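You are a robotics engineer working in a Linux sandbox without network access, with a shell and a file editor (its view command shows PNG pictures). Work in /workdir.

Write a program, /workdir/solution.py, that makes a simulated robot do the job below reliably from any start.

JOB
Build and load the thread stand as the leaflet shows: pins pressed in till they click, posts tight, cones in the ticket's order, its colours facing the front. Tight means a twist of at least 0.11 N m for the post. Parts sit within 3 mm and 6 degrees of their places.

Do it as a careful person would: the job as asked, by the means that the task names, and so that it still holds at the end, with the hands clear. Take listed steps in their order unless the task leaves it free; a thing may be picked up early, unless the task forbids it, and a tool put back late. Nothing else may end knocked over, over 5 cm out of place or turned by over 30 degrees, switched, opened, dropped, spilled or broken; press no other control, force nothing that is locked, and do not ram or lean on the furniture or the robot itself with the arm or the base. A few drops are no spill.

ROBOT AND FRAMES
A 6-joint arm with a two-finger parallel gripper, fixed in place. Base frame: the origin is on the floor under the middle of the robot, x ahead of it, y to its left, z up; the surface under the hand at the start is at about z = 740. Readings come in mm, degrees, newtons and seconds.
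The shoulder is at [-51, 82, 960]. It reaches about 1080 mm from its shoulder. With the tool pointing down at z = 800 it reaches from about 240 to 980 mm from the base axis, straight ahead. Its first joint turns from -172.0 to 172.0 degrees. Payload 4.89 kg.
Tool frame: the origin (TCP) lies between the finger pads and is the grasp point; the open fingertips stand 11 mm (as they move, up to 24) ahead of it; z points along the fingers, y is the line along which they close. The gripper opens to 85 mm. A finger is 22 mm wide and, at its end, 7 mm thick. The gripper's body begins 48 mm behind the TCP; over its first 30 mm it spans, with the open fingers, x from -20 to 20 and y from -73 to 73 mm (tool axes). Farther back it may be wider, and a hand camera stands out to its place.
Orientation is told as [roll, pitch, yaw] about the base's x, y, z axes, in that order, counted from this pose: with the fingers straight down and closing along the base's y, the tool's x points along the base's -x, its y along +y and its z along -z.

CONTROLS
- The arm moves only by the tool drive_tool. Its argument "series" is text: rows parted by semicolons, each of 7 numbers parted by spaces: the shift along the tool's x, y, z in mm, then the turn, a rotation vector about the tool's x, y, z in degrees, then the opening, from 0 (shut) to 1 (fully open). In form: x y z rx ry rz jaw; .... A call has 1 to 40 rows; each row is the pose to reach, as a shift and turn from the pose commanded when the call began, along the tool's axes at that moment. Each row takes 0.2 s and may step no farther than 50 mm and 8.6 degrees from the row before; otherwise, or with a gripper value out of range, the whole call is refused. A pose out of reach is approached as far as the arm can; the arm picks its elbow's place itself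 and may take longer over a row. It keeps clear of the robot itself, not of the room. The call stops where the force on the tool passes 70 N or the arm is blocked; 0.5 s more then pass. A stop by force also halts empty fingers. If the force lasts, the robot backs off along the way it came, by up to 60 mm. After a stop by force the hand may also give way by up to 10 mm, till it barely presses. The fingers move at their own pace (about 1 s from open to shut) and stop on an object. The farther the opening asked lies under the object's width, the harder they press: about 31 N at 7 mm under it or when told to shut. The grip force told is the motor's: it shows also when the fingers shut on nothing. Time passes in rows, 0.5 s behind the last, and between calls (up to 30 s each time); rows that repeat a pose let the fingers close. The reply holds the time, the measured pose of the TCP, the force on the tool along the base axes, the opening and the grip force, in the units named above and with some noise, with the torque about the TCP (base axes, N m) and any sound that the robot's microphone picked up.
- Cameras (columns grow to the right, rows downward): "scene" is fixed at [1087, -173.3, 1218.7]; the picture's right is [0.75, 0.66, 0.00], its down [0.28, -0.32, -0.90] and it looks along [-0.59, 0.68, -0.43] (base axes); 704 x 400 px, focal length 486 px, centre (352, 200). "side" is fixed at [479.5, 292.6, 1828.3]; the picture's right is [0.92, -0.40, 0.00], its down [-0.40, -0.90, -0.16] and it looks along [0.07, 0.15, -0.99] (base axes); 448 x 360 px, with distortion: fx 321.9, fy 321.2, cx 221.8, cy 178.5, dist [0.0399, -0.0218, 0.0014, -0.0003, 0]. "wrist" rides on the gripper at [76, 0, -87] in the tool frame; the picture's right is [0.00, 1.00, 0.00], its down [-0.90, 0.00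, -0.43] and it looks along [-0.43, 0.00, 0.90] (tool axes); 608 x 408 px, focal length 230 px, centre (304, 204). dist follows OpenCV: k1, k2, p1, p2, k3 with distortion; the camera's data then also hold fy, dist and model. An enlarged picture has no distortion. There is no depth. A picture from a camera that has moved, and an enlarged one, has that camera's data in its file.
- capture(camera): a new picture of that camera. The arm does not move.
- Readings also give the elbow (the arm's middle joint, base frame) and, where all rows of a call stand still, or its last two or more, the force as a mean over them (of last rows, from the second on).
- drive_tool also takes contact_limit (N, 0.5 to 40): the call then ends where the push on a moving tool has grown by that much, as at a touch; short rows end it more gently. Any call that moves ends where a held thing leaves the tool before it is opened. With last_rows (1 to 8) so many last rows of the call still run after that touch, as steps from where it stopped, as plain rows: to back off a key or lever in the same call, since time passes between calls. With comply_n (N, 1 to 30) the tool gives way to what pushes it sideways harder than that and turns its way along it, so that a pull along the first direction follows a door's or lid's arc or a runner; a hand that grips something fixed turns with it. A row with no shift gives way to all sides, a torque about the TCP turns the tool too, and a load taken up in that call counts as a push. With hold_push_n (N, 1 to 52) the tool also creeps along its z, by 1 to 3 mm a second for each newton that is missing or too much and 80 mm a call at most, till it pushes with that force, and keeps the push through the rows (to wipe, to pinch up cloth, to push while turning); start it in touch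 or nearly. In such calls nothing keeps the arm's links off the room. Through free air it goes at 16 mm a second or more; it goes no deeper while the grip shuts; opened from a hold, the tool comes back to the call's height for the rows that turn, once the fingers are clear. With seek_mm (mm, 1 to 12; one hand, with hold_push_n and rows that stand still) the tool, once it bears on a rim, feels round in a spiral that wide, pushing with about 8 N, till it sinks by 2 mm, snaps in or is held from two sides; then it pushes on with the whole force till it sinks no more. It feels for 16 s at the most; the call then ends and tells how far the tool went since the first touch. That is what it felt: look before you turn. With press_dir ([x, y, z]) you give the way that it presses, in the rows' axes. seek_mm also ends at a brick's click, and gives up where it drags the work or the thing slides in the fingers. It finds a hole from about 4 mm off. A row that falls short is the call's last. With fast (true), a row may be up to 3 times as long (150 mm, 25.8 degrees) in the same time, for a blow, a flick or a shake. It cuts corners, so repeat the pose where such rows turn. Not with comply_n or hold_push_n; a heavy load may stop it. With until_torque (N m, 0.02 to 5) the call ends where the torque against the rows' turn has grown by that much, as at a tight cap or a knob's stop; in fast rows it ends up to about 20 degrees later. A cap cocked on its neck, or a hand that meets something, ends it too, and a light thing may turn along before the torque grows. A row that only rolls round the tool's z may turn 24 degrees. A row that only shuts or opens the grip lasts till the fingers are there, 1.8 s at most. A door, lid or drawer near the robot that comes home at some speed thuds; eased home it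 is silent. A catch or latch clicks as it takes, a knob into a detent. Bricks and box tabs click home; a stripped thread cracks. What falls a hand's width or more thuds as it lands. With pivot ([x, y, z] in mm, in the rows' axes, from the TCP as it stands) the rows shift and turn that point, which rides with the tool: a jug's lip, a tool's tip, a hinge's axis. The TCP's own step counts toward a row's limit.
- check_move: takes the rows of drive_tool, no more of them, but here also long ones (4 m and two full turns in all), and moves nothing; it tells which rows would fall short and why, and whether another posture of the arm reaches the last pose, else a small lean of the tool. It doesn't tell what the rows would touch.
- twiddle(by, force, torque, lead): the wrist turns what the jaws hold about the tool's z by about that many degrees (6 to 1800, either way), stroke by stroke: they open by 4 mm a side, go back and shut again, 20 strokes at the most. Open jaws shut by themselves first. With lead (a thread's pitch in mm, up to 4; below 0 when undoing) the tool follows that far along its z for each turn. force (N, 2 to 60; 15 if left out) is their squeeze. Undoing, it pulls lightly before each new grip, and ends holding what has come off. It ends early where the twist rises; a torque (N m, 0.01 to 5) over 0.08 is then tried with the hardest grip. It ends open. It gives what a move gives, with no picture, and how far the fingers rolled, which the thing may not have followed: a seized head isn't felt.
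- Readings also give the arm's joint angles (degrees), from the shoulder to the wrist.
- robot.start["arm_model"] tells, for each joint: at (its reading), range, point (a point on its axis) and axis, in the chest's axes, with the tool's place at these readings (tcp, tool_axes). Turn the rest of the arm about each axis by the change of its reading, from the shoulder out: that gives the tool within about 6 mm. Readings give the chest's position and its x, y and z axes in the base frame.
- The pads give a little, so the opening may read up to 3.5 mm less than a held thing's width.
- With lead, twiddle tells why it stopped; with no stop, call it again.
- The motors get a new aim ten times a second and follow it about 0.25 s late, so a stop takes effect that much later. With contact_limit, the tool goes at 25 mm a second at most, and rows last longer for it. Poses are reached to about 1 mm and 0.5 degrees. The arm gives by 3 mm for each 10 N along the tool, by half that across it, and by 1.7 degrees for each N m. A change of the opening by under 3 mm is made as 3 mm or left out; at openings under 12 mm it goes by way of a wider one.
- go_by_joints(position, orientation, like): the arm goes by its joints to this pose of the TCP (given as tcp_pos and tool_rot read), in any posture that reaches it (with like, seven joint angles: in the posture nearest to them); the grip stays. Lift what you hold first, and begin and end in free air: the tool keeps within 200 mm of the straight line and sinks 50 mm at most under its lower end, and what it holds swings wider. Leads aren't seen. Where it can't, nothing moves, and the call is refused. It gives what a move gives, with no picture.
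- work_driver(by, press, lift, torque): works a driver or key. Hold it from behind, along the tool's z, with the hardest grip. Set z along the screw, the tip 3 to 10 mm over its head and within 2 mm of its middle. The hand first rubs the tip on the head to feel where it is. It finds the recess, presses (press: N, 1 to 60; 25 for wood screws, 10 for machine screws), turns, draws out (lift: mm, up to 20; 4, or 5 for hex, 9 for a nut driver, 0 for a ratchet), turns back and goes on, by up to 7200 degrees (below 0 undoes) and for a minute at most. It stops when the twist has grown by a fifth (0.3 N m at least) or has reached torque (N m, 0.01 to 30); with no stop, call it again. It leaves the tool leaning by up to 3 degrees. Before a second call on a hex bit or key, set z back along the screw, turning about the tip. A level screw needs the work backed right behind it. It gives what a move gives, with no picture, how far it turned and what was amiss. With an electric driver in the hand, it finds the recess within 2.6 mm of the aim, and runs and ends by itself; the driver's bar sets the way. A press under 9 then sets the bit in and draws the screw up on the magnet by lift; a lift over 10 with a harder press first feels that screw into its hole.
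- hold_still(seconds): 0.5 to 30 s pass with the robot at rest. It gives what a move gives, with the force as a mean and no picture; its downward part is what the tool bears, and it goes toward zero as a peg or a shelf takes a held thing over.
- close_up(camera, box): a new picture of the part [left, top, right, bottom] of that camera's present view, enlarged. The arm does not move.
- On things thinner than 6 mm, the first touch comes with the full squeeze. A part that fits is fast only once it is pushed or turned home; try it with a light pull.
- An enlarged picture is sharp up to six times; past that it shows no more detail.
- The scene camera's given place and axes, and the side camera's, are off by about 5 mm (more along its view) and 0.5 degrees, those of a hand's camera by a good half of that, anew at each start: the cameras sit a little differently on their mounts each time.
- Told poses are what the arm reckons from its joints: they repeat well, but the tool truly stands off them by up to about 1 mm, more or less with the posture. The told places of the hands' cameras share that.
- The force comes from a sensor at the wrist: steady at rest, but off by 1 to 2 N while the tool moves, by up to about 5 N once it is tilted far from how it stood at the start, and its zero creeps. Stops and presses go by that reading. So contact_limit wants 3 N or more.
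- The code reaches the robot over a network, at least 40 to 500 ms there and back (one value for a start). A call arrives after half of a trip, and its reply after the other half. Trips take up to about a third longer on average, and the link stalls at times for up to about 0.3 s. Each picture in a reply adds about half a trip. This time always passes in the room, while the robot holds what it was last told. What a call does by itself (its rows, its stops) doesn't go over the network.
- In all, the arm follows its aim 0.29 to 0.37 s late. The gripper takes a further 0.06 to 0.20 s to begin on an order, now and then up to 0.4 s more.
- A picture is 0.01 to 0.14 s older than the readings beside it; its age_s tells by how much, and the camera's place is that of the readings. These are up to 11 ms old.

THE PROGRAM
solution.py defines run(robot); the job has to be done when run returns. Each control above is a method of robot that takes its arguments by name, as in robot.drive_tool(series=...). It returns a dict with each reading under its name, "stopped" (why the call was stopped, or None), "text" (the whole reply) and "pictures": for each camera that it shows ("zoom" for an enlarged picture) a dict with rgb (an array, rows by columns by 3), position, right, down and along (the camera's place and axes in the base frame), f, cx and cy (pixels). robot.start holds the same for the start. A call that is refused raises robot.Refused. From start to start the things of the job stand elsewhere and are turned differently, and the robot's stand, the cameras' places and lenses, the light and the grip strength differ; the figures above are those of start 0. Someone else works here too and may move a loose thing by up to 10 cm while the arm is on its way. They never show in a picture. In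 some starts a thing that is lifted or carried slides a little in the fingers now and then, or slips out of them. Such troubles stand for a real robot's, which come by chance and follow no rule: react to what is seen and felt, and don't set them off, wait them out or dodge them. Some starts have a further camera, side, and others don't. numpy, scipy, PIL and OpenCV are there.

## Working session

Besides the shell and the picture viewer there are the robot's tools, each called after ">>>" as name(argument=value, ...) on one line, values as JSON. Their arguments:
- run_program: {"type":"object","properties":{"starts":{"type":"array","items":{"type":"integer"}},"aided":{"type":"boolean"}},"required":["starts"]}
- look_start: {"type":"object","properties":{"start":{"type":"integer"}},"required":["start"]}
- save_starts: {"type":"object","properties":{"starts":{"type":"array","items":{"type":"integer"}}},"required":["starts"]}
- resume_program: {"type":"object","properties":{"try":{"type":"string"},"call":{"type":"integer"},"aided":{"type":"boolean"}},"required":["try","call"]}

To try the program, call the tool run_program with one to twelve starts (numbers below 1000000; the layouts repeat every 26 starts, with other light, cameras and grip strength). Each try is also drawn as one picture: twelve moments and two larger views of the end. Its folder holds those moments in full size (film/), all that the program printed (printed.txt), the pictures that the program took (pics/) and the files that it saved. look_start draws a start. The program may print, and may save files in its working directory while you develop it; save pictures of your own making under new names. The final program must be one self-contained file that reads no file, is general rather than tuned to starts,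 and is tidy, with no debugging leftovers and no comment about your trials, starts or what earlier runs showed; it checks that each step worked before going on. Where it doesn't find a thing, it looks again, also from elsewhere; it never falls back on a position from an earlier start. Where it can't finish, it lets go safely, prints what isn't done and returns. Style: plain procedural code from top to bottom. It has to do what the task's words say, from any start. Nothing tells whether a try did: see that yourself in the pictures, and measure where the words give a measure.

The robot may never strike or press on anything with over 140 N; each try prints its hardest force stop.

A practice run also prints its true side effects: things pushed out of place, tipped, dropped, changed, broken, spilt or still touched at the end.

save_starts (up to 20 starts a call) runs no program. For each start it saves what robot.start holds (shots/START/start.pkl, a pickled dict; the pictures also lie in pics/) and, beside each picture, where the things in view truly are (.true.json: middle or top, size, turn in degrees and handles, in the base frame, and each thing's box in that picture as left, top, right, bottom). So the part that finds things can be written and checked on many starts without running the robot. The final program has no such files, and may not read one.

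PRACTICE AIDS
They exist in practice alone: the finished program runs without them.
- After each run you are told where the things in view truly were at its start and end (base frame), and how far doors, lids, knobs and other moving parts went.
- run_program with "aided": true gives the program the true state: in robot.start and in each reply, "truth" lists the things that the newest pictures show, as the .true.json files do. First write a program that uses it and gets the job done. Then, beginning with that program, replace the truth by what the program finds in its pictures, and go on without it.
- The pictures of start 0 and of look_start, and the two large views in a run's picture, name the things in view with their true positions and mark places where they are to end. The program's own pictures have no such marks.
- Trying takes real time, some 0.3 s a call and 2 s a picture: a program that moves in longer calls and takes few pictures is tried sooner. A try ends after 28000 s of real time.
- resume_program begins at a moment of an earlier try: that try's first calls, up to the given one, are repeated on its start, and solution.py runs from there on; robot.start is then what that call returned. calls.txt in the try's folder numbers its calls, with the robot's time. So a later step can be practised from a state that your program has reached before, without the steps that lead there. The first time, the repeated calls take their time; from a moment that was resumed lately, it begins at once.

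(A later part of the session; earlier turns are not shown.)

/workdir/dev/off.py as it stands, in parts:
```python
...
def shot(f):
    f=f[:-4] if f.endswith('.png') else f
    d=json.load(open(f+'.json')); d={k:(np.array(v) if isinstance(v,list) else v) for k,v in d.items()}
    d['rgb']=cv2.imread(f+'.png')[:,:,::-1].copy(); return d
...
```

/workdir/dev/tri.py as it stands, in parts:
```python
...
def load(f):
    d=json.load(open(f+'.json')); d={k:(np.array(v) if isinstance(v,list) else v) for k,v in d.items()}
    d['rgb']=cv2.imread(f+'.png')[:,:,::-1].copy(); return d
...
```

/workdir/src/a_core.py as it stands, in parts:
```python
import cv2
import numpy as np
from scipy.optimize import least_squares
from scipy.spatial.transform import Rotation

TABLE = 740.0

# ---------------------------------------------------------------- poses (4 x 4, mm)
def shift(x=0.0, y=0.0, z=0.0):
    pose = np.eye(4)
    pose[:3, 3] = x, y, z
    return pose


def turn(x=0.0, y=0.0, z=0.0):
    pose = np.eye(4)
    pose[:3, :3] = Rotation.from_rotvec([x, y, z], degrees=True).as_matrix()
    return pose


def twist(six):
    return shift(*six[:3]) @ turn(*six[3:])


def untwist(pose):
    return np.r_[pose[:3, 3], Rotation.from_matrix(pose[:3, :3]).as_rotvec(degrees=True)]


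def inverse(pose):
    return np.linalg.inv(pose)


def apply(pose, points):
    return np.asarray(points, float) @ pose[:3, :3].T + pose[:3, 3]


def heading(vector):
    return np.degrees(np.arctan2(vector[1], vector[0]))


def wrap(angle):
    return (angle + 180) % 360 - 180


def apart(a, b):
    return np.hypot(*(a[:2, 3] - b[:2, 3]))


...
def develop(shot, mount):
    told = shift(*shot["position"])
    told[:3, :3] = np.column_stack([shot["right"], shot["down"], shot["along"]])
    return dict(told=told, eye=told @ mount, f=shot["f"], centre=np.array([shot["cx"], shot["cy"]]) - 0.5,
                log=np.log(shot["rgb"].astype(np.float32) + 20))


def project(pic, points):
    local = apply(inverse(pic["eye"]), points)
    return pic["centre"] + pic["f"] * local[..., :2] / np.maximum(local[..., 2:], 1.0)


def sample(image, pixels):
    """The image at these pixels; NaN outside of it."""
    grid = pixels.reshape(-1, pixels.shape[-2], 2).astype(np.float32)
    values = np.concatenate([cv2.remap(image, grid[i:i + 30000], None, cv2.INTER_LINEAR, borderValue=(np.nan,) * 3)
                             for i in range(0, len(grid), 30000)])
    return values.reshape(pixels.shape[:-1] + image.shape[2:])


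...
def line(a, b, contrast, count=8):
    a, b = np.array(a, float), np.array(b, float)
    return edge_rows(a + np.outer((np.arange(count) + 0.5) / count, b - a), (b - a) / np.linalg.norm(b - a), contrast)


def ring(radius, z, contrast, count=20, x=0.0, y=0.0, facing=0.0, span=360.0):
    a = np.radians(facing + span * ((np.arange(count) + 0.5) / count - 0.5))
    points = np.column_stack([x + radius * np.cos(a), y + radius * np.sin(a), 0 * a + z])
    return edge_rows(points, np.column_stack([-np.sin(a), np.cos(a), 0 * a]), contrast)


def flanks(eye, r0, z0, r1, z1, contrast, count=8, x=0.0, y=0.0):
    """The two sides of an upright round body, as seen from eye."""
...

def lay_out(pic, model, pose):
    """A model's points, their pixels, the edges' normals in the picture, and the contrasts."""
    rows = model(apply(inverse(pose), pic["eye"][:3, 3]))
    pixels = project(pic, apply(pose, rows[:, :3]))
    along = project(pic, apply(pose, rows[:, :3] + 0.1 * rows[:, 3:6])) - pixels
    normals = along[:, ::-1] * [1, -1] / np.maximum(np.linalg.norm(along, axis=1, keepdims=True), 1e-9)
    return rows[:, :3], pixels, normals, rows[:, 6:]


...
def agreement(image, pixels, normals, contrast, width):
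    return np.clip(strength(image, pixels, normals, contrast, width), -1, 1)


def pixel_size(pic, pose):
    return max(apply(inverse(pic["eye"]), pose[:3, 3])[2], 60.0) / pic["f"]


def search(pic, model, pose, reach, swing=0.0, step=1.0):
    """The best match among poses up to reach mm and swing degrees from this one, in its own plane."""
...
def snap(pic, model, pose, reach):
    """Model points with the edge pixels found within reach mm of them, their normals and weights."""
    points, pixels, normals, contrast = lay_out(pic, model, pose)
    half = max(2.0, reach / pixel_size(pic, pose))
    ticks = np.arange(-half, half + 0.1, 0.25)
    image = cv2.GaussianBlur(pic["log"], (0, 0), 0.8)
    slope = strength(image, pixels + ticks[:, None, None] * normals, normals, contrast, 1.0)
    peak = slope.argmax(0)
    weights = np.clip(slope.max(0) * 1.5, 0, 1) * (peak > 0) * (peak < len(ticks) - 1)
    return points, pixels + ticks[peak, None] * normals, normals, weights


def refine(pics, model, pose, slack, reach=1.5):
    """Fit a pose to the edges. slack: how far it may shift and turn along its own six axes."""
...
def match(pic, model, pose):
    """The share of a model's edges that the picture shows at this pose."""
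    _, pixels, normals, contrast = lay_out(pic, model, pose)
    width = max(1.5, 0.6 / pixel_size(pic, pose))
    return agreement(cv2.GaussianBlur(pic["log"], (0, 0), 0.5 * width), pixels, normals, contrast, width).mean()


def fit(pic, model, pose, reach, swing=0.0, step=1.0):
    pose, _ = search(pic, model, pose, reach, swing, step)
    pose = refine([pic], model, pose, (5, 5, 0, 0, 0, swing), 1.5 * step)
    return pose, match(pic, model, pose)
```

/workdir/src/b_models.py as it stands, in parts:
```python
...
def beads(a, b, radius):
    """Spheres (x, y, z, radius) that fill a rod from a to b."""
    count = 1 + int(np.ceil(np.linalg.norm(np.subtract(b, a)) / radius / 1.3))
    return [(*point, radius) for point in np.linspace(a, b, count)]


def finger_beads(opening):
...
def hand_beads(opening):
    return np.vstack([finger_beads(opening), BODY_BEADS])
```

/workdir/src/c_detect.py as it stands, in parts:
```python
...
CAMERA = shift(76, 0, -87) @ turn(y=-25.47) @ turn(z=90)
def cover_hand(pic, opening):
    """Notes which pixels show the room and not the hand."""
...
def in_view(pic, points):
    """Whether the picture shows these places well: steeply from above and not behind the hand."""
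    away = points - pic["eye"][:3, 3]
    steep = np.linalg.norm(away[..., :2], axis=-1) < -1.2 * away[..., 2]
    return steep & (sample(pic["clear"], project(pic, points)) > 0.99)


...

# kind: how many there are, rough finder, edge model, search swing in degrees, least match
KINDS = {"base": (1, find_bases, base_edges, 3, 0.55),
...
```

```bash
cd /workdir
python3 - <<'EOF'
s=open('/workdir/src/a_core.py').read()
s=s.replace('''import cv2
import numpy as np
from scipy.optimize import least_squares
from scipy.spatial.transform import Rotation

TABLE = 740.0
''','''"""Builds and loads the thread stand: pins, posts, cone seats, cones, guide rail, ticket."""
from types import SimpleNamespace

import cv2
import numpy as np
from scipy.optimize import least_squares, linear_sum_assignment
from scipy.spatial.transform import Rotation

TABLE = 740.0

# What the program knows: the robot's last reply and aim, the camera's mount, the things.
state = SimpleNamespace()


class Trouble(Exception):
    """A step did not work out."""

''')
s=s.replace('''def lay_out(''','''def moved_model(model, pose):
    """The model of a thing that stands at this pose in another frame."""
    def edges(eye):
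        rows = model(apply(inverse(pose), eye))
        return np.hstack([apply(pose, rows[:, :3]), rows[:, 3:6] @ pose[:3, :3].T, rows[:, 6:]])
    return edges


def lay_out(''')
s=s.replace('''    """The share of a model's edges that the picture shows at this pose."""
    _, pixels, normals, contrast = lay_out(pic, model, pose)
    width = max(1.5, 0.6 / pixel_size(pic, pose))
    return agreement(cv2.GaussianBlur(pic["log"], (0, 0), 0.5 * width), pixels, normals, contrast, width).mean()
''','''    """The share of a model's edges that the picture shows at this pose; hidden ones count less."""
    _, pixels, normals, contrast = lay_out(pic, model, pose)
    width = max(1.5, 0.6 / pixel_size(pic, pose))
    shown = sample(pic["clear"], pixels) > 0.5
    scores = agreement(cv2.GaussianBlur(pic["log"], (0, 0), 0.5 * width), pixels, normals, contrast, width)
    return scores[shown].sum() / (shown.sum() + 0.3 * (~shown).sum())
''')
s=s.replace('''    weights = np.clip(slope.max(0) * 1.5, 0, 1) * (peak > 0) * (peak < len(ticks) - 1)
''','''    weights = np.clip(slope.max(0) * 1.5, 0, 1) * (peak > 0) * (peak < len(ticks) - 1) * (sample(pic["clear"], pixels) > 0.5)
''')
s=s.replace('''                log=np.log(shot["rgb"].astype(np.float32) + 20))''','''                log=np.log(shot["rgb"].astype(np.float32) + 20), clear=np.ones(shot["rgb"].shape[:2], np.float32))''')
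open('/workdir/src/a_core.py','w').write(s)
s=open('/workdir/src/c_detect.py').read()
s=s[:s.index('# kind: how many')]+'''def find_leaflets(pic):
    return [search(pic, leaflet_edges, pose_of(one("base")) @ shift(0, 240, -BASE_HEIGHT), 180, 40, 6.0)[0]]


# kind: how many there are, rough finder, edge model, search swing in degrees, least match
KINDS = {"base": (1, find_bases, base_edges, 3, 0.74),
         "leaflet": (1, find_leaflets, leaflet_edges, 3, 0.5),
         "holder": (1, find_holders, holder_edges, 5, 0.62),
         "stand": (1, find_stands, stand_edges, 8, 0.62),
         "rail": (1, find_rails, rail_edges, 3, 0.7),
         "seat": (4, find_seats, seat_edges, 0, 0.7),
         "cone": (4, find_cones, cone_edges, 0, 0.68)}


def chroma(colour):
    """A colour for comparing: its hue and saturation count more than its lightness."""
    return colour - 0.6 * colour.mean()


def thread_colour(pic, pose):
    points = np.vstack([ring(radius, 73, EITHER)[:, :3] for radius in (11, 13, 15)])
    return chroma(np.nanmedian(sample(pic["log"], project(pic, apply(pose, points))), axis=0) - pic["table"])


def detect(pic, kind):
    """The things of this kind that a wide picture shows."""
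    _, finder, model, swing, least = KINDS[kind]
    fits = [fit(pic, model, pose, 10 if swing else 6, swing, 2.0) for pose in finder(pic)]
    return [dict(kind=kind, on=None, pose=pose, match=score, colour=thread_colour(pic, pose) if kind == "cone" else None)
            for pose, score in fits if score > least]
'''
open('/workdir/src/c_detect.py','w').write(s)
EOF
cat > src/d_world.py <<'EOF'
# ---------------------------------------------------------------- the things as known, and the room they leave
# A thing is a dict: its kind, what it is on (None for the table), and its pose there.

def rod(radius, z0, z1):
    return shift(z=(z0 + z1) / 2), (radius, radius, (z1 - z0) / 2), radius


def block(half_x, half_y, z0, z1, y=0.0):
    return shift(y=y, z=(z0 + z1) / 2), (half_x, half_y, (z1 - z0) / 2), 0.0


SOLIDS = {"base": [block(170, 49, -20, 0, -9), block(36, 7, 0, 14, SLOT), block(152, 4, 0, 12)],
          "leaflet": [(turn(x=-LEAFLET_LEAN) @ shift(0, 20, 150), (217, 22, 152), 0.0), block(217, 70, 0, 90, 125)],
          "holder": [block(100, 52, 0, 26)],
          "stand": [block(40, 20, 0, 8), block(36, 7, 0, 22)],
          "ticket": [block(30, 1, 0, 48)],
          "rail": [block(163, 11, 0, 12)],
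          "pin": [rod(6, 0, 69)],
          "post": [rod(7, 0, 150), rod(11, 132, 149), rod(4, 149, 165)],
          "seat": [rod(22, 0, 5), rod(12.5, 0, 22)],
          "cone": [rod(23.5, 0, 8), rod(22, 0, 35), rod(20, 0, 73), rod(9, 0, 85)]}

CARRIED = {"pin": beads((0, 0, 5), (0, 0, 63), 6),
           "post": beads((0, 0, 6), (0, 0, 158), 7),
           "seat": [(*row[:3], 6) for row in ring(16, 4, EITHER, 12)],
           "cone": [(*row[:3], 7) for row in ring(17, 5, EITHER, 12)] + beads((0, 0, 22), (0, 0, 60), 21),
           "rail": beads((-154, 0, 8), (154, 0, 8), 11),
           "ticket": beads((-27, 0, 3), (27, 0, 3), 3) + beads((-27, 0, 45), (27, 0, 45), 3)}


def pose_of(thing):
    return thing["pose"] if thing["on"] is None else pose_of(thing["on"]) @ thing["pose"]


def one(kind):
    return next((thing for thing in state.things if thing["kind"] == kind), None)


def installed(kind):
    return [thing for thing in state.things if thing["kind"] == kind and thing["on"] is one("base")]


def waiting(kind):
    return [thing for thing in state.things if thing["kind"] == kind and thing["on"] is not one("base")]


def forget(thing):
    state.things = [other for other in state.things if other is not thing]


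def distance(solid, pose, points):
    place, half, rounding = solid
    beyond = np.abs(apply(inverse(pose @ place), points)) - half
    flat = beyond[:, :2] + rounding
    flat = np.linalg.norm(np.maximum(flat, 0), axis=1) + np.minimum(flat.max(1), 0) - rounding
    return np.hypot(np.maximum(flat, 0), np.maximum(beyond[:, 2], 0)) + np.minimum(np.maximum(flat, beyond[:, 2]), 0)


def clearance(poses, spheres, ignore=()):
    """The least room left between these spheres of the hand, at these poses, and the things."""
    points = np.vstack([apply(pose, spheres[:, :3]) for pose in poses])
    radii = np.tile(spheres[:, 3], len(poses))
    least = (points[:, 2] - radii).min() - TABLE + 8
    for thing in state.things:
        if not any(thing is other for other in ignore):
            for solid in SOLIDS[thing["kind"]]:
                least = min(least, (distance(solid, pose_of(thing), points) - radii).min())
    return least


def moving_beads(opening):
    """The hand with what it holds."""
    if state.held is None:
        return hand_beads(opening)
    part = np.array(CARRIED[state.held["kind"]])
    return np.vstack([hand_beads(opening), np.column_stack([apply(state.held["pose"], part[:, :3]), part[:, 3]])])


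def on_base(pose):
    x, y, _ = apply(inverse(pose_of(one("base"))), pose[:3, 3])
    return abs(x) < 175 and -63 < y < 45


def take_stock(pics, kinds):
    """Brings the known things up to date with these wide pictures."""
    for kind in kinds:
        room = KINDS[kind][0] - (len(installed(kind)) if kind != "base" else 0) - (state.held is not None and state.held["kind"] == kind)
        old = [thing for thing in state.things if thing["kind"] == kind and thing["on"] is None]
        found = []
        for new in sorted((new for pic in pics if room for new in detect(pic, kind)), key=lambda new: -new["match"]):
            if (kind == "base" or not on_base(new["pose"])) and all(apart(new["pose"], other["pose"]) > 30 for other in found):
                found.append(new)
        found = found[:room]
        missed = [thing for thing in old if all(apart(thing["pose"], new["pose"]) > 30 for new in found)]
        missed.sort(key=lambda thing: any(in_view(pic, thing["pose"][None, :3, 3])[0] for pic in pics))
        if KINDS[kind][0] == 1 and old and found:
            renew(old[0], found[0]["pose"])
        else:
            state.things = [thing for thing in state.things if not any(thing is other for other in old)]
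            state.things += found + missed[:room - len(found)]


def renew(thing, pose):
    """Gives a known thing a newly seen pose, keeping which side is its front."""
    if thing["kind"] not in ("base", "leaflet") and pose[:3, 0] @ thing["pose"][:3, 0] < 0:
        pose = pose @ turn(z=180)
    thing["pose"] = pose
EOF
cat > src/e_motion.py <<'EOF'
# ---------------------------------------------------------------- moving the arm

FIRST_AXIS = np.array([60.0, 0.0])
DOWN = turn(y=180)


def hand_pose(point, yaw, lean=0.0):
    """Fingers down at this point; a lean swings them away from the camera's side."""
    return shift(*point) @ turn(z=yaw) @ DOWN @ turn(y=-lean)


def raised(pose, by):
    return shift(z=by) @ pose


def arm_strain(pose):
    """How far the arm is stretched for this pose, and its last joint's angle."""
    wrist = pose[:3, 3] - 242 * pose[:3, 2] - [*FIRST_AXIS, state.shoulder]
    first = np.arctan2(wrist[1], wrist[0]) - np.arcsin(min(1.0, 134 / np.hypot(*wrist[:2])))
    across = np.array([-np.sin(first), np.cos(first), 0])
    inward = np.cross(across, pose[:3, 2])
    inward /= np.linalg.norm(inward)
    return np.linalg.norm(wrist + 100 * inward - 134 * across), heading([inward @ pose[:3, 0], -inward @ pose[:3, 1]])


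def reachable(pose):
    stretch, last = arm_strain(pose)
    return stretch < 800 and abs(last) < 155


def within_reach(pose):
    while arm_strain(pose)[0] > 804:
        inward = FIRST_AXIS - pose[:2, 3]
        pose = shift(*inward * 2 / np.linalg.norm(inward)) @ pose
    return pose


def unfold(pose):
    """A hand pose as place, yaw (counted so that the last joint keeps to its range) and swing."""
    _, _, z, w = Rotation.from_matrix((pose @ DOWN)[:3, :3]).as_quat()
    middle = heading(pose[:2, 3] - FIRST_AXIS) - 12
    yaw = middle + wrap(2 * heading([w, z]) - middle)
    return np.r_[pose[:3, 3], yaw, untwist(turn(z=-yaw) @ pose @ DOWN)[3:5]]


def between(a, b, step=30.0):
    """Poses that lead straight from a to b, a row apart."""
    a, b = unfold(a), unfold(b)
    count = int(np.ceil(max(np.linalg.norm((b - a)[:3]) / step, np.linalg.norm((b - a)[3:]) / 8, 0.01)))
    return [shift(*v[:3]) @ turn(z=v[3]) @ turn(*v[4:]) @ DOWN for v in np.linspace(a, b, count + 1)[1:]]


def hand_now():
    return shift(*state.reply["tcp_pos"]) @ turn(z=state.reply["tool_rot"][2]) @ turn(y=state.reply["tool_rot"][1]) \
        @ turn(x=state.reply["tool_rot"][0]) @ DOWN


def call(control, **arguments):
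    try:
        state.reply = getattr(state.robot, control)(**arguments)
    except state.robot.Refused as refusal:
        raise Trouble(f"the robot refused a call: {refusal}") from None
    state.sounds += [line for line in state.reply["text"].splitlines() if line.startswith("heard")]
    dbg_call(control, arguments)  #D
    return state.reply


def drive(poses, **options):
    """Drives through these poses and tells why the arm stopped short, if it did."""
    while poses:
        rows = [np.r_[untwist(inverse(state.aim) @ pose), state.opening / 85] for pose in poses[:40]]
        count = next((i for i, row in enumerate(rows) if np.linalg.norm(row[3:6]) > 160), len(rows))
        reply = call("drive_tool", series="; ".join(" ".join(f"{v:.3f}" for v in row) for row in rows[:count]), **options)
        state.aim, poses = poses[count - 1], poses[count:]
        if reply["stopped"] or "hold_push_n" in options:
            state.aim = hand_now()
            return reply["stopped"]
    error = untwist(inverse(state.aim) @ hand_now())
    if np.linalg.norm(state.reply["force"]) < 4:
        state.aim = state.aim @ twist(error * (1.0 if np.abs(error).max() > 2 else 0.3))
    return None


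def glide(poses):
    """Drives through free air."""
    stopped = drive(poses + poses[-1:] * 2)
    if stopped:
        raise Trouble(f"the arm was stopped: {stopped}")


def move(goal, step=30.0):
    glide(between(state.aim, goal, step))


def feel(goal, limit=4.0, step=4.0):
    """Moves gently toward the goal and ends at a touch; tells whether there was one."""
    return drive(between(state.aim, goal, step) + [goal], contact_limit=limit) is not None


def set_opening(opening):
    state.opening = opening
    return drive([state.aim])


def travel(goal, opening=None):
    """Goes straight up, across at the lowest height with room to spare, and straight down."""
    start = state.aim
    opening = state.opening if opening is None else opening
    spheres = np.vstack([moving_beads(state.opening), finger_beads(opening)])
    for z in np.arange(max(start[2, 3], goal[2, 3]), 1250, 15):
        tops = [raised(pose, z - pose[2, 3]) for pose in (start, goal)]
        across = [within_reach(pose) for pose in tops[:1] + between(*tops)]
        if clearance(across, spheres) > 22:
            break
    if z > start[2, 3] + 1:
        glide([within_reach(pose) for pose in between(start, tops[0], 20)])
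    state.opening = opening
    glide(across[1:])
    if z > goal[2, 3] + 1:
        glide([within_reach(pose) for pose in between(tops[1], goal, 20)])


# ---------------------------------------------------------------- looking

def wide_picture():
    pic = develop(call("capture", camera="wrist")["pictures"]["wrist"], state.mount)
    cover_hand(pic, state.reply["grip_width"])
    dbg_pic(pic)  #D
    return pic


def close_picture(points, margin=12.0):
    """An enlarged picture that takes in these points."""
    lens = state.robot.start["pictures"]["wrist"]
    camera = dict(eye=hand_now() @ CAMERA @ state.mount, f=lens["f"], centre=np.array([lens["cx"], lens["cy"]]))
    pixels = project(camera, np.atleast_2d(points))
    size = 2 * camera["centre"]
    share = np.clip(((np.ptp(pixels, axis=0) + 2 * margin / pixel_size(camera, shift(*np.atleast_2d(points)[0]))) / size).max(), 1 / 6, 0.98)
    middle = np.clip((pixels.min(0) + pixels.max(0)) / 2, size * share / 2, size * (1 - share / 2))
    box = [int(round(v)) for v in (*(middle - size * share / 2), *(middle + size * share / 2))]
    pic = develop(call("close_up", camera="wrist", box=box)["pictures"]["zoom"], state.mount)
    cover_hand(pic, state.reply["grip_width"])
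    dbg_pic(pic)  #D
    return pic


def look_down(point, yaw, z=1050.0):
    """A wide picture from above this point."""
    pose = hand_pose((*point[:2], z), yaw)
    travel(within_reach(pose @ shift(x=-30)), 85.0 if state.held is None else None)
    return wide_picture()
EOF
cat > src/f_survey.py <<'EOF'
# ---------------------------------------------------------------- getting to know the bench

def base_pose():
    return pose_of(one("base"))


def base_yaw():
    """The hand's yaw that has the camera on the base's front side."""
    return heading(base_pose()[:2, 1])


def find_base():
    """Sweeps the bench, beginning where the scene camera looks."""
    scene = state.robot.start["pictures"]["scene"]
    middle = scene["position"] + scene["along"] * (TABLE - scene["position"][2]) / scene["along"][2]
    for radius in (680, 520):
        for offset in (0, -22, 22, -44, 44, -66):
            azimuth = np.clip(heading(middle[:2] - FIRST_AXIS) + offset, -60, 100)
            take_stock([look_down(apply(shift(*FIRST_AXIS) @ turn(z=azimuth), (radius, 0, 0)), azimuth, 1090)], ["base"])
            if one("base"):
                return
    raise Trouble("the base was not found")


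def all_found():
    return all(sum(thing["kind"] == kind for thing in state.things) == KINDS[kind][0] for kind in KINDS)


def survey():
    """Looks over the bench round the base, and from further places while things are missing."""
    loose = [kind for kind in KINDS if kind not in ("base", "leaflet")]
    pics = [look_down(apply(base_pose(), (u, v, 0)), base_yaw())
            for u, v in ((0, 90), (350, 60), (330, -130), (0, -130), (-400, -130), (-380, 90))]
    take_stock(pics[:1], ["leaflet"])
    take_stock(pics, loose)
    for u, v, twisted in ((-480, 240, 60), (-220, 220, -60), (-600, -20, 60), (-200, -260, 60), (200, -260, -60),
                          (520, -60, -60), (250, 200, 60), (0, 160, 90)):
        if not all_found():
            pics.append(look_down(apply(base_pose(), (u, v, 0)), base_yaw() + twisted, 1070))
            take_stock(pics[-1:], loose + ["leaflet"] * (one("leaflet") is None))
    return pics


def fill_holder(pics):
    """Notes the pins and posts in the holder, and the ticket in its stand."""
    holder, stand = one("holder"), one("stand")
    if holder is None or stand is None:
        raise Trouble("the holder or the ticket's stand was not found")
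    holder["pose"] = max((holder["pose"] @ turn(z=way) for way in (0, 180)),
                         key=lambda pose: sum(match(pic, pin_edges, pose @ place) for pic in pics for place in HOLDER_PINS))
    state.things += [dict(kind="pin", on=holder, pose=place) for place in HOLDER_PINS]
    state.things += [dict(kind="post", on=holder, pose=place) for place in HOLDER_POSTS]
    state.things.append(dict(kind="ticket", on=stand, pose=shift(z=8)))


def calibrate():
    """Finds how the wrist camera really sits, from the base's holes seen from several sides."""
    sightings = []
    for u, height, twisted in ((-110, 190, -45), (0, 190, -90), (0, 80, -90), (0, 80, 0), (0, 300, 0), (0, 190, 90), (0, 80, 90), (110, 190, 45)):
        pose = hand_pose(apply(base_pose(), (u, 0, height)), base_yaw() + twisted)
        if not reachable(pose) or clearance([pose], hand_beads(85)) < 25:
            continue
        travel(pose, 85.0)
        pic = close_picture(apply(base_pose(), [(x, 0, 0) for x in HOLES]), 25)
        guess, _ = search(pic, lambda eye: np.vstack([ring(3.9, -0.8, -1.5 * BRIGHT, 12, x) for x in HOLES]), base_pose(), 14, 2, 1.0)
        for x in HOLES:
            hole, score = fit(pic, hole_edges, guess @ shift(x), 3, 0, 0.6)
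            if score > 0.8:
                sightings.append((pic, x, project(pic, hole[:3, 3])))
    if len(sightings) < 12:
        raise Trouble("the base's holes were not seen well enough")

    def misfit(values):
        base = base_pose() @ twist([*values[6:8], 0, 0, 0, values[8]])
        errors = [(project(dict(pic, eye=pic["told"] @ twist(values[:6])), apply(base, (x, 0, 0))) - pixel) * pixel_size(pic, base)
                  for pic, x, pixel in sightings]
        return np.r_[np.concatenate(errors), values[:6] / [25, 25, 25, 3, 3, 3]]

    values = least_squares(misfit, np.zeros(9), loss="soft_l1", f_scale=0.3).x
    dbg("calib", len(sightings), values, np.std(misfit(values)))  #D
    state.mount = twist(values[:6])
    one("base")["pose"] = base_pose() @ twist([*values[6:8], 0, 0, 0, values[8]])


def get_bearings():
    find_base()
    pics = survey()
    fill_holder(pics)
    calibrate()
    for pic in pics:
        pic["eye"] = pic["told"] @ state.mount
    take_stock(pics, [kind for kind in KINDS if kind not in ("base", "leaflet")])
    dbg_world()  #D
EOF
cat > src/z_debug.py <<'EOF'
import pickle  #D
LOG = dict(pics=[], notes=[])  #D
NAMES = {'seat': 'cone seat', 'cone': 'embroidery cone', 'rail': 'guide rail', 'ticket': 'colour ticket', 'pin': 'spool pin', 'post': 'post'}  #D
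HEIGHT = dict(seat=22, cone=85, rail=12, ticket=48, pin=69, post=165)  #D
def dbg(*a):  #D
    print(f"[{LOG.get('n', 0)}]", *[np.round(v, 2).tolist() if isinstance(v, (np.ndarray, float, np.floating)) else v for v in a], flush=True)  #D
def dbg_call(control, arguments):  #D
    LOG['n'] = LOG.get('n', 0) + 1  #D
    r = state.reply  #D
    if r.get('truth') and r.get('pictures'): LOG['truth'] = r['truth']  #D
    heard = [l for l in r['text'].splitlines() if l.startswith('heard')]  #D
    LOG['notes'].append((LOG['n'], control, {k: v for k, v in arguments.items() if k != 'series'}, {k: v for k, v in r.items() if k not in ('pictures', 'truth')}))  #D
    if r.get('stopped') or heard: dbg('   ', control, str(r['stopped'])[:60], heard, r['tcp_pos'], r['force'], r['grip_width'])  #D
def dbg_pic(pic):  #D
    LOG['pics'].append(dict(n=LOG['n'], mount=state.mount, hand=hand_now(), width=state.reply['grip_width'], truth=state.reply.get('truth'), held=state.held and dict(state.held), things=[(t['kind'], pose_of(t), t['on'] and t['on']['kind']) for t in state.things]))  #D
def dbg_tag(tag, **kw):  #D
    LOG['pics'][-1].update(tag=tag, **kw)  #D
def dbg_err(kind, pose):  #D
    c = [t for t in LOG.get('truth', []) if t['name'] == NAMES.get(kind)]  #D
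    if not c: return ''  #D
    mid = apply(pose, (0, 0, HEIGHT[kind] / 2))  #D
    t = min(c, key=lambda t: np.linalg.norm(t['centre'] - mid))  #D
    return f"err{np.round(mid - t['centre'], 1).tolist()} tilt {np.degrees(np.arccos(min(1, pose[2, 2]))):.1f}/{t['tilt']}"  #D
def dbg_world():  #D
    B = inverse(base_pose())  #D
    dbg('base', base_pose()[:2, 3], heading(base_pose()[:2, 0]), ' '.join(f"{t['kind']}{np.round((B @ pose_of(t))[:2, 3]).astype(int).tolist()}{t.get('match', 0):.2f}" for t in state.things if t['on'] is None))  #D
def dbg_save():  #D
    pickle.dump(LOG, open('log.pkl', 'wb'))  #D
EOF
cat > build.py <<'EOF'
import sys, glob, re
final = 'final' in sys.argv
parts = [open(f).read() for f in sorted(glob.glob('/workdir/src/*.py'))]
extra = [a for a in sys.argv[1:] if a.endswith('.py')]
text = '\n\n'.join(p.rstrip('\n') + '\n' for p in parts + [open(e).read() for e in extra])
if final:
    text = ''.join(l for l in text.splitlines(True) if not l.rstrip().endswith('#D')).rstrip('\n') + '\n'
open('/workdir/solution.py', 'w').write(text)
compile(text, 'solution.py', 'exec'); print(len(text.splitlines()), 'lines')
EOF
```

```text
(no output)
```

```bash
cd /workdir && cat > src/g_handle.py <<'EOF'
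# ---------------------------------------------------------------- picking up and setting down

def held_pin_edges(eye):
    return np.vstack([ring(3.5, 3, -0.5 * BRIGHT, 8, facing=heading(eye), span=150), ring(6, 12, -0.5 * BRIGHT, 12, facing=heading(eye), span=170),
                      flanks(eye, 6, 13, 6, 26, -0.5 * BRIGHT, 6)])


def held_post_edges(eye):
    return np.vstack([ring(7, 0.5, EITHER, 14, facing=heading(eye), span=160), flanks(eye, 7, 2, 7, 105, EITHER, 12)])


def held_seat_edges(eye):
    return np.vstack([ring(22, 0, -BRIGHT, 20, facing=heading(eye), span=130), ring(6.8, 22, -0.3 * BRIGHT, 12), ring(9.5, 22, 0.3 * BRIGHT, 12)])


def held_cone_edges(eye):
    return np.vstack([ring(22, 4, -BRIGHT, 16, facing=heading(eye), span=130), flanks(eye, 22, 6, 20.3, 32, EITHER, 5),
                      ring(5, 85, -BRIGHT, 12), ring(8, 85, 0.5 * BRIGHT, 12)])


def ticket_edges(eye):
    return np.vstack([line((-30, -1, 48), (30, -1, 48), EITHER, 10), line((30, 1, 48), (-30, 1, 48), EITHER, 10)]
                     + [line((x, y, 16), (x, y, 48), EITHER, 6) for x in (-30, 30) for y in (-1, 1)])


# height: where on the part the pads pinch it; depth: how far ahead of the TCP that is;
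# open, squeeze, width, loose: openings to approach, to hold, when holding, to let go;
# rise: from the grip up to free air; entry: from its place up to free air.
GRIPS = {kind: SimpleNamespace(**dict(zip("height depth open squeeze width loose rise entry edges held_edges".split(), values))) for kind, values in {
    "pin": (53, 5, 34, 0, 12, 28, 45, 18, pin_edges, held_pin_edges),
    "post": (140, 4, 44, 0, 21.7, 38, 55, 18, post_edges, held_post_edges),
    "seat": (11.5, 18, 46, 0, 24.6, 34, 40, 64, seat_edges, held_seat_edges),
    "cone": (57, 15, 60, 25, 38.3, 47, 45, 62, cone_edges, held_cone_edges),
    "rail": (6, 20, 40, 0, 22, 34, 40, 24, rail_edges, rail_edges),
    "ticket": (41, 15, 22, 0, 2, 14, 36, 20, ticket_edges, ticket_edges)}.items()}

LOOSE = ["holder", "stand", "rail", "seat", "cone"]
ROUND = ("pin", "post", "seat", "cone")


def column(pose, rise):
    return [raised(pose, by) for by in np.linspace(0, rise, 2 + int(rise / 15))]


def plan_place(kind, held, goal):
    """(worth, hand pose) of the best way to hold the part, gripped like this, at its goal."""
    options = [(-np.inf, None)]
    for angle in range(0, 360, {"rail": 180, "ticket": 360}.get(kind, 15)):
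        pose = goal @ turn(z=angle) @ inverse(held)
        path = column(pose, GRIPS[kind].entry)
        if all(map(reachable, path)):
            room = clearance(path, hand_beads(GRIPS[kind].loose), [state.held])
            options.append((min(room, 12) - abs(wrap(unfold(pose)[3] - base_yaw())) / 60, pose))
    return max(options, key=lambda option: option[0])


def grasp_pose(kind, pose, yaw, lean):
    return hand_pose(apply(pose, (0, 0, GRIPS[kind].height)), yaw, lean) @ shift(z=-GRIPS[kind].depth)


def plan_grasp(part, goal):
    """The hand's yaw and lean with most room, both where the part stands and where it goes."""
    kind, pose, grip = part["kind"], pose_of(part), GRIPS[part["kind"]]
    options = []
    for lean in (0, 7, 14, 21, 28, -10):
        held = inverse(grasp_pose(kind, np.eye(4), 0, lean))
        at_goal = 12 if kind == "ticket" else plan_place(kind, held, goal)[0]
        for angle in range(0, 360, 15 if kind in ROUND else 180):
            yaw = angle + (base_yaw() if kind in ROUND else heading(pose[:2, 0]))
            path = column(grasp_pose(kind, pose, yaw, lean), grip.rise + 10)
            if all(map(reachable, path)):
                sight = beads(CAMERA[:3, 3] * 0.85, CAMERA[:3, 3] * 0.3 + [0, 0, grip.rise], 4) if kind in ROUND else np.zeros((0, 4))
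                room = min(clearance(path, hand_beads(grip.open), [part, part["on"]]), clearance(path[-2:-1], np.vstack([BODY_BEADS, sight]), [part]) + 4)
                options.append((min(room, 11) + min(at_goal, 8) - abs(lean) / 5 - abs(wrap(yaw - base_yaw())) / 90, yaw, lean, room, at_goal))
    if not options:
        raise Trouble(f"the {kind} is out of reach")
    dbg("grasp", kind, np.array(max(options)))  #D
    return max(options)[1:3]


def locate(part):
    """Measures a waiting part from close by; None if it is not where it was."""
    kind, pose = part["kind"], pose_of(part)
    if kind == "rail":
        pic = wide_picture()
    else:
        pic = close_picture(apply(pose, GRIPS[kind].edges(apply(inverse(pose), hand_now()[:3, 3]))[:, :3]))
    seen, score = fit(pic, GRIPS[kind].edges, pose, 5, 0 if kind in ROUND else 2, 0.7)
    dbg_tag("locate", kind=kind, est=seen, guess=pose)  #D
    dbg("locate", kind, score, seen[:2, 3] - pose[:2, 3], dbg_err(kind, seen))  #D
    return seen if score > 0.3 else None


def pick_up(choose, goal):
    """Finds the part that choose names, looks at it closely and lifts it."""
    take_stock([look_down(pose_of(choose())[:3, 3], base_yaw(), 1010)], LOOSE)
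    part = choose()
    kind, grip = part["kind"], GRIPS[part["kind"]]
    yaw, lean = plan_grasp(part, goal)
    travel(raised(grasp_pose(kind, pose_of(part), yaw, lean), grip.rise), grip.open)
    pose = locate(part)
    if pose is None:
        raise Trouble(f"the {kind} is not where it was seen")
    if kind in ROUND:
        pose = shift(*pose[:3, 3]) @ turn(z=yaw)
    else:
        yaw += wrap(heading(pose[:2, 0]) - heading(pose_of(part)[:2, 0]))
    grasp = grasp_pose(kind, pose, yaw, lean)
    move(raised(grasp, grip.rise - 5))
    if feel(grasp, 5.0):
        move(raised(grasp, grip.rise))
        raise Trouble(f"the fingers met something on the way to the {kind}")
    held = inverse(hand_now()) @ pose
    held[1, 3] = 0.0
    set_opening(grip.squeeze)
    dbg("width", state.reply["grip_width"], state.reply["grasp_force"], state.reply["force"])  #D
    if abs(state.reply["grip_width"] - grip.width) > 3.5 or state.reply["grip_width"] < 0.5:
        set_opening(grip.open)
        move(raised(grasp, grip.rise))
        raise Trouble(f"the fingers did not close on the {kind}")
    forget(part)
    state.held = dict(part, on=None, pose=held)
    move(raised(grasp, grip.rise), 10.0)
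    check_held()  #D


def check_held():
    """Looks how the part sits in the fingers."""
    kind, grip = state.held["kind"], GRIPS[state.held["kind"]]
    if state.reply["grip_width"] < max(0.5, grip.width - 8):
        raise Trouble(f"the {kind} slipped out of the fingers")
    plane = turn(x=90)
    model = moved_model(grip.held_edges, inverse(plane) @ state.held["pose"])
    points = apply(hand_now() @ plane, model(apply(inverse(plane), CAMERA[:3, 3]))[:, :3])
    pic = wide_picture() if kind == "rail" else close_picture(points)
    seen = refine([pic], model, hand_now() @ plane, (1, 1, 0.3, 0.5, 0.3, 2), 1.5)
    dbg_tag("held", kind=kind, est=seen @ inverse(plane) @ state.held["pose"])  #D
    dbg("held", kind, match(pic, model, seen), untwist(inverse(hand_now() @ plane) @ seen), dbg_err(kind, hand_now() @ state.held["pose"]))  #D


def check_base():
    """Makes sure of the base's place; it stands loose and may have been moved."""
    pic = wide_picture()
    seen, score = fit(pic, base_edges, base_pose(), 6, 1, 1.0)
    dbg_tag("base", est=seen)  #D
    dbg("base", score, untwist(inverse(base_pose()) @ seen)[[0, 1, 5]])  #D


def bring(goal):
    """Carries the held part to just above its goal and gives the hand's pose at the goal."""
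    kind = state.held["kind"]
    worth, home = plan_place(kind, state.held["pose"], base_pose() @ goal)
    if home is None:
        raise Trouble(f"the {kind}'s place is out of reach")
    dbg("place", kind, worth, wrap(unfold(home)[3] - base_yaw()))  #D
    travel(raised(home, GRIPS[kind].entry))
    check_base()
    check_held()
    return home


def height_over(home):
    """How far the hand would stand over this pose if nothing pressed on it."""
    return hand_now()[2, 3] - home[2, 3]


def let_go(goal):
    part, state.held = state.held, None
    set_opening(GRIPS[part["kind"]].loose)
    state.aim = hand_now()
    state.things.append(dict(part, on=one("base"), pose=goal))


def withdraw(by):
    glide([within_reach(pose) for pose in between(state.aim, raised(state.aim, by), 15)])
EOF
cat > src/h_steps.py <<'EOF'
# ---------------------------------------------------------------- the leaflet's steps

def nearest(kind):
    return min(waiting(kind), key=lambda thing: np.hypot(*(pose_of(thing)[:2, 3] - FIRST_AXIS)))


def press_pin(x):
    goal = shift(x, 0, -12)
    pick_up(lambda: nearest("pin"), base_pose() @ goal)
    home = bring(goal)
    state.sounds = []
    feel(raised(home, -4), 8.0, 2.0)
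    dbg("touch", height_over(home), untwist(inverse(home) @ hand_now())[:2])  #D
    if height_over(home) > 10:
        raise Trouble("the pin missed its hole")
    drive([state.aim] * 12, hold_push_n=26, press_dir=list(-state.aim[2, :3]))
    dbg("pushed", height_over(home), state.reply["force"], state.sounds)  #D
    let_go(goal)
    withdraw(45)
    if not state.sounds:
        top = hand_pose(apply(base_pose() @ goal, (0, 0, 69 + 23.5)), base_yaw())
        travel(raised(top, 15), 0.0)
        feel(raised(top, -4), 5.0, 2.0)
        drive([state.aim] * 15, hold_push_n=50)
        dbg("top pushed", height_over(top), state.reply["force"], state.sounds)  #D
        withdraw(45)


def screw_post(x):
    goal = shift(x, 0, 0)
    pick_up(lambda: nearest("post"), base_pose() @ goal)
    home = bring(shift(x, 0, 5))
    feel(raised(home, -6), 4.0, 1.0)
    dbg("touch", height_over(home), untwist(inverse(home) @ hand_now())[:2])  #D
    if abs(state.aim[2, 2]) < 0.999:
        set_opening(42)
        state.aim = hand_now()
        move(grasp_pose("post", base_pose() @ shift(x, 0, 5), unfold(state.aim)[3], 0))
    for _ in range(4):
        reply = call("twiddle", by=1800, lead=1.25, torque=0.2)
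        if reply["stopped"]:
            break
    dbg("screwed", reply["text"].splitlines()[-3:])  #D
    state.aim = hand_now()
    let_go(goal)
    withdraw(55)


def slip_on(choose, goal):
    pick_up(choose, base_pose() @ goal)
    home = bring(goal)
    feel(raised(home, -4), 4.0, 3.0)
    dbg("touch", height_over(home), untwist(inverse(home) @ hand_now())[:2], state.reply["force"])  #D
    if height_over(home) > 5:
        raise Trouble("it did not go home")
    let_go(goal)
    withdraw(50)


def read_ticket():
    """The ticket's four colours from left to right; also notes which side is its front."""
    take_stock([look_down(pose_of(one("stand"))[:3, 3], base_yaw(), 1010)], LOOSE)
    ticket = one("ticket")
    if pose_of(ticket)[:3, 1] @ base_pose()[:3, 1] < 0:
        ticket["pose"] = ticket["pose"] @ turn(z=180)
    for _ in range(2):
        pose = pose_of(ticket)
        options = [hand_pose(apply(pose, (0, -130, 300)), heading(pose[:2, 1]) + twisted) @ shift(*-CAMERA[:3, 3]) for twisted in (0, 60, -60, 90, -90)]
        travel(next(filter(reachable, options), options[0]), 85.0)
        patches = [apply(pose, [(x + dx, -1, z) for dx in (-2.5, 0, 2.5) for z in (21, 24, 27)]) for x in (-21, -7, 7, 21)]
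        pic = close_picture(np.vstack(patches), 25)
        paper = np.percentile(sample(pic["log"], project(pic, apply(pose, line((-27, -1, 35), (27, -1, 35), EITHER, 20)[:, :3]))), 70, axis=0)
        colours = [np.median(sample(pic["log"], project(pic, points)), axis=0) - paper for points in patches]
        dbg_tag("ticket")  #D
        dbg("ticket", np.array(colours))  #D
        if sum(np.ptp(colour) > 0.2 for colour in colours) >= 3:
            return [chroma(colour) for colour in colours]
        ticket["pose"] = ticket["pose"] @ turn(z=180)
    raise Trouble("the ticket could not be read")


def cone_for(colours):
    """The waiting cone that belongs to the first of the ticket's remaining colours."""
    cones = waiting("cone")
    costs = np.array([[np.linalg.norm(cone["colour"] - colour) for cone in cones] for colour in colours])
    dbg("costs", costs[0])  #D
    return cones[dict(zip(*linear_sum_assignment(costs)))[0]]


def insert_ticket():
    goal = shift(0, SLOT, 0)
    pick_up(lambda: one("ticket"), base_pose() @ goal)

    def hand_for(height, tilt):
        return base_pose() @ goal @ shift(z=height) @ turn(x=tilt) @ inverse(state.held["pose"])
    for tilt in (0, 4, 8, 12): dbg("room", tilt, np.array([clearance([hand_for(h, tilt)], hand_beads(w)) for h, w in ((20, 2), (12, 2), (6, 2), (0, 2), (0, 14))]))  #D
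    travel(shift(*-50 * base_pose()[:3, 1]) @ hand_for(22, 9))
    check_base()
    check_held()
    move(hand_for(22, 9), 10.0)
    call("close_up", camera="scene", box=[250, 100, 500, 300])  #D
    for height, tilt in ((11, 9), (6, 6), (-2, 4)):
        touched = feel(hand_for(height, tilt), 4.0, 1.5)
        dbg("ticket", height, touched, untwist(inverse(base_pose() @ goal) @ hand_now() @ state.held["pose"]), state.reply["force"])  #D
        if touched:
            break
    let_go(goal)
    move(state.aim @ shift(z=-22), 5.0)
    move(shift(*-70 * base_pose()[:3, 1]) @ state.aim, 10.0)


def run(robot):
    state.robot, state.reply, state.sounds = robot, robot.start, []
    state.aim, state.opening, state.mount = hand_now(), 85.0, np.eye(4)
    state.shoulder = robot.start["chest position"][2]
    state.things, state.held = [], None
    try:
        get_bearings()
        for x in HOLES[::-1]:
            press_pin(x)
        for x in STUDS[::-1]:
            screw_post(x)
        for x in HOLES:
            slip_on(lambda: nearest("seat"), shift(x))
        colours = read_ticket()
        for index, x in enumerate(HOLES):
            slip_on(lambda: cone_for(colours[index:]), shift(x, 0, 5))
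        slip_on(lambda: one("rail"), shift(z=149))
        insert_ticket()
        look_down(base_pose()[:3, 3], base_yaw())
    except Trouble as trouble:
        print("Not done:", trouble)
        call("capture", camera="scene")  #D
        wide_picture()  #D
    finally:  #D
        dbg_save()  #D
EOF
python3 build.py
```

```text
1160 lines
```

>>> run_program(starts=[0], aided=true)

```text
start 0: the program crashed; ended at 5 s after 3 calls; force stops 0; side effects: none; picture: runs/012_start0/film.png
truly, at the start (base frame, mm): cone seat middle [364.0, 647.0, 751.0], turned -101.0 degrees; embroidery cone middle [834.0, 222.0, 783.0], turned 48.0 degrees; cone seat middle [190.0, 746.0, 751.0], turned -74.0 degrees; embroidery cone middle [825.0, 421.0, 783.0], turned -34.0 degrees; cone seat middle [436.0, 476.0, 751.0], turned 117.0 degrees; embroidery cone middle [713.0, 293.0, 783.0], turned -99.0 degrees; cone seat middle [310.0, 705.0, 751.0], turned 165.0 degrees; embroidery cone middle [893.0, 315.0, 783.0], turned -93.0 degrees; guide rail middle [706.0, 602.0, 746.0], turned -52.0 degrees; colour ticket middle [527.0, 311.0, 772.0], turned -66.0 degrees; spool pin middle [337.0, 861.0, 788.0], turned -64.0 degrees; spool pin middle [359.0, 816.0, 788.0], turned -64.0 degrees; spool pin middle [381.0, 771.0, 788.0], turned -64.0 degrees; spool pin middle [402.0, 726.0, 788.0], turned -64.0 degrees; post middle [398.0, 874.0, 826.0], turned -64.0 degrees; post middle [450.0, 766.0, 826.0], turned -64.0 degrees
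truly, at the end (base frame, mm): cone seat middle [364.0, 647.0, 751.0], turned -101.0 degrees; embroidery cone middle [834.0, 222.0, 783.0], turned 48.0 degrees; cone seat middle [190.0, 746.0, 751.0], turned -74.0 degrees; embroidery cone middle [825.0, 421.0, 783.0], turned -34.0 degrees; cone seat middle [436.0, 476.0, 751.0], turned 117.0 degrees; embroidery cone middle [713.0, 293.0, 783.0], turned -99.0 degrees; cone seat middle [310.0, 705.0, 751.0], turned 165.0 degrees; embroidery cone middle [893.0, 315.0, 783.0], turned -93.0 degrees; guide rail middle [706.0, 602.0, 746.0], turned -52.0 degrees; colour ticket middle [527.0, 311.0, 772.0], turned -66.0 degrees; spool pin middle [337.0, 861.0, 788.0], turned -64.0 degrees; spool pin middle [359.0, 816.0, 788.0], turned -64.0 degrees; spool pin middle [381.0, 771.0, 788.0], turned -64.0 degrees; spool pin middle [402.0, 726.0, 788.0], turned -64.0 degrees; post middle [398.0, 874.0, 826.0], turned -64.0 degrees; post middle [450.0, 766.0, 826.0], turned -64.0 degrees
Traceback (most recent call last):
  File "solution.py", line 1112, in run
    get_bearings()
    ~~~~~~~~~~~~^^
  File "solution.py", line 808, in get_bearings
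    find_base()
    ~~~~~~~~~^^
  File "solution.py", line 741, in find_base
    take_stock([look_down(apply(shift(*FIRST_AXIS) @ turn(z=azimuth), (radius, 0, 0)), azimuth, 1090)], ["base"])
                ~~~~~~~~~^^^^^^^^^^^^^^^^^^^^^^^^^^^^^^^^^^^^^^^^^^^^^^^^^^^^^^^^^^^^^^^^^^^^^^^^^^^^
  File "solution.py", line 720, in look_down
    return wide_picture()
  File "solution.py", line 696, in wide_picture
    cover_hand(pic, state.reply["grip_width"])
                    ~~~~~~~~~~~^^^^^^^^^^^^^^
KeyError: 'grip_width'
```

```bash
cd /workdir && python3 -c "
import pickle
L=pickle.load(open('runs/012_start0/log.pkl','rb'))
print(L['notes'][-1]); print(L['notes'][-2][3]['text'])"
python3 - <<'EOF'
s=open('/workdir/src/e_motion.py').read()
s=s.replace('''        state.reply = getattr(state.robot, control)(**arguments)
''','''        state.reply = {**state.reply, **getattr(state.robot, control)(**arguments)}
''')
open('/workdir/src/e_motion.py','w').write(s)
EOF
python3 build.py
```

```text
(3, 'capture', {'camera': 'wrist'}, {'stopped': None, 'text': 'taken', 'taken': ''})
clock: 4.2
tcp_pos: [435.5, 602.2, 1089.8]
tool_rot: [-0.1, 0.3, 57.9]
force: [-0.1, 0.2, -0.1]
mean force: [0.33, 0.19, 0.23]
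torque: [-0.04, -0.02, 0.01]
grip_width: 85.1
grasp_force: 0.1
joint angles: [47.2, 29.0, 0.0, 60.9, 89.6, 90.2, -10.7]
elbow: [195.2, 155.9, 1331.9]
joints allow a turn about the tool's z of: [180.0, -160.0]
chest position: [-0.1, -0.2, 960.0]
chest axes: [[1.0, 0.0, 0.0], [0.0, 1.0, 0.0], [0.0, 0.0, 1.0]]
1160 lines
```

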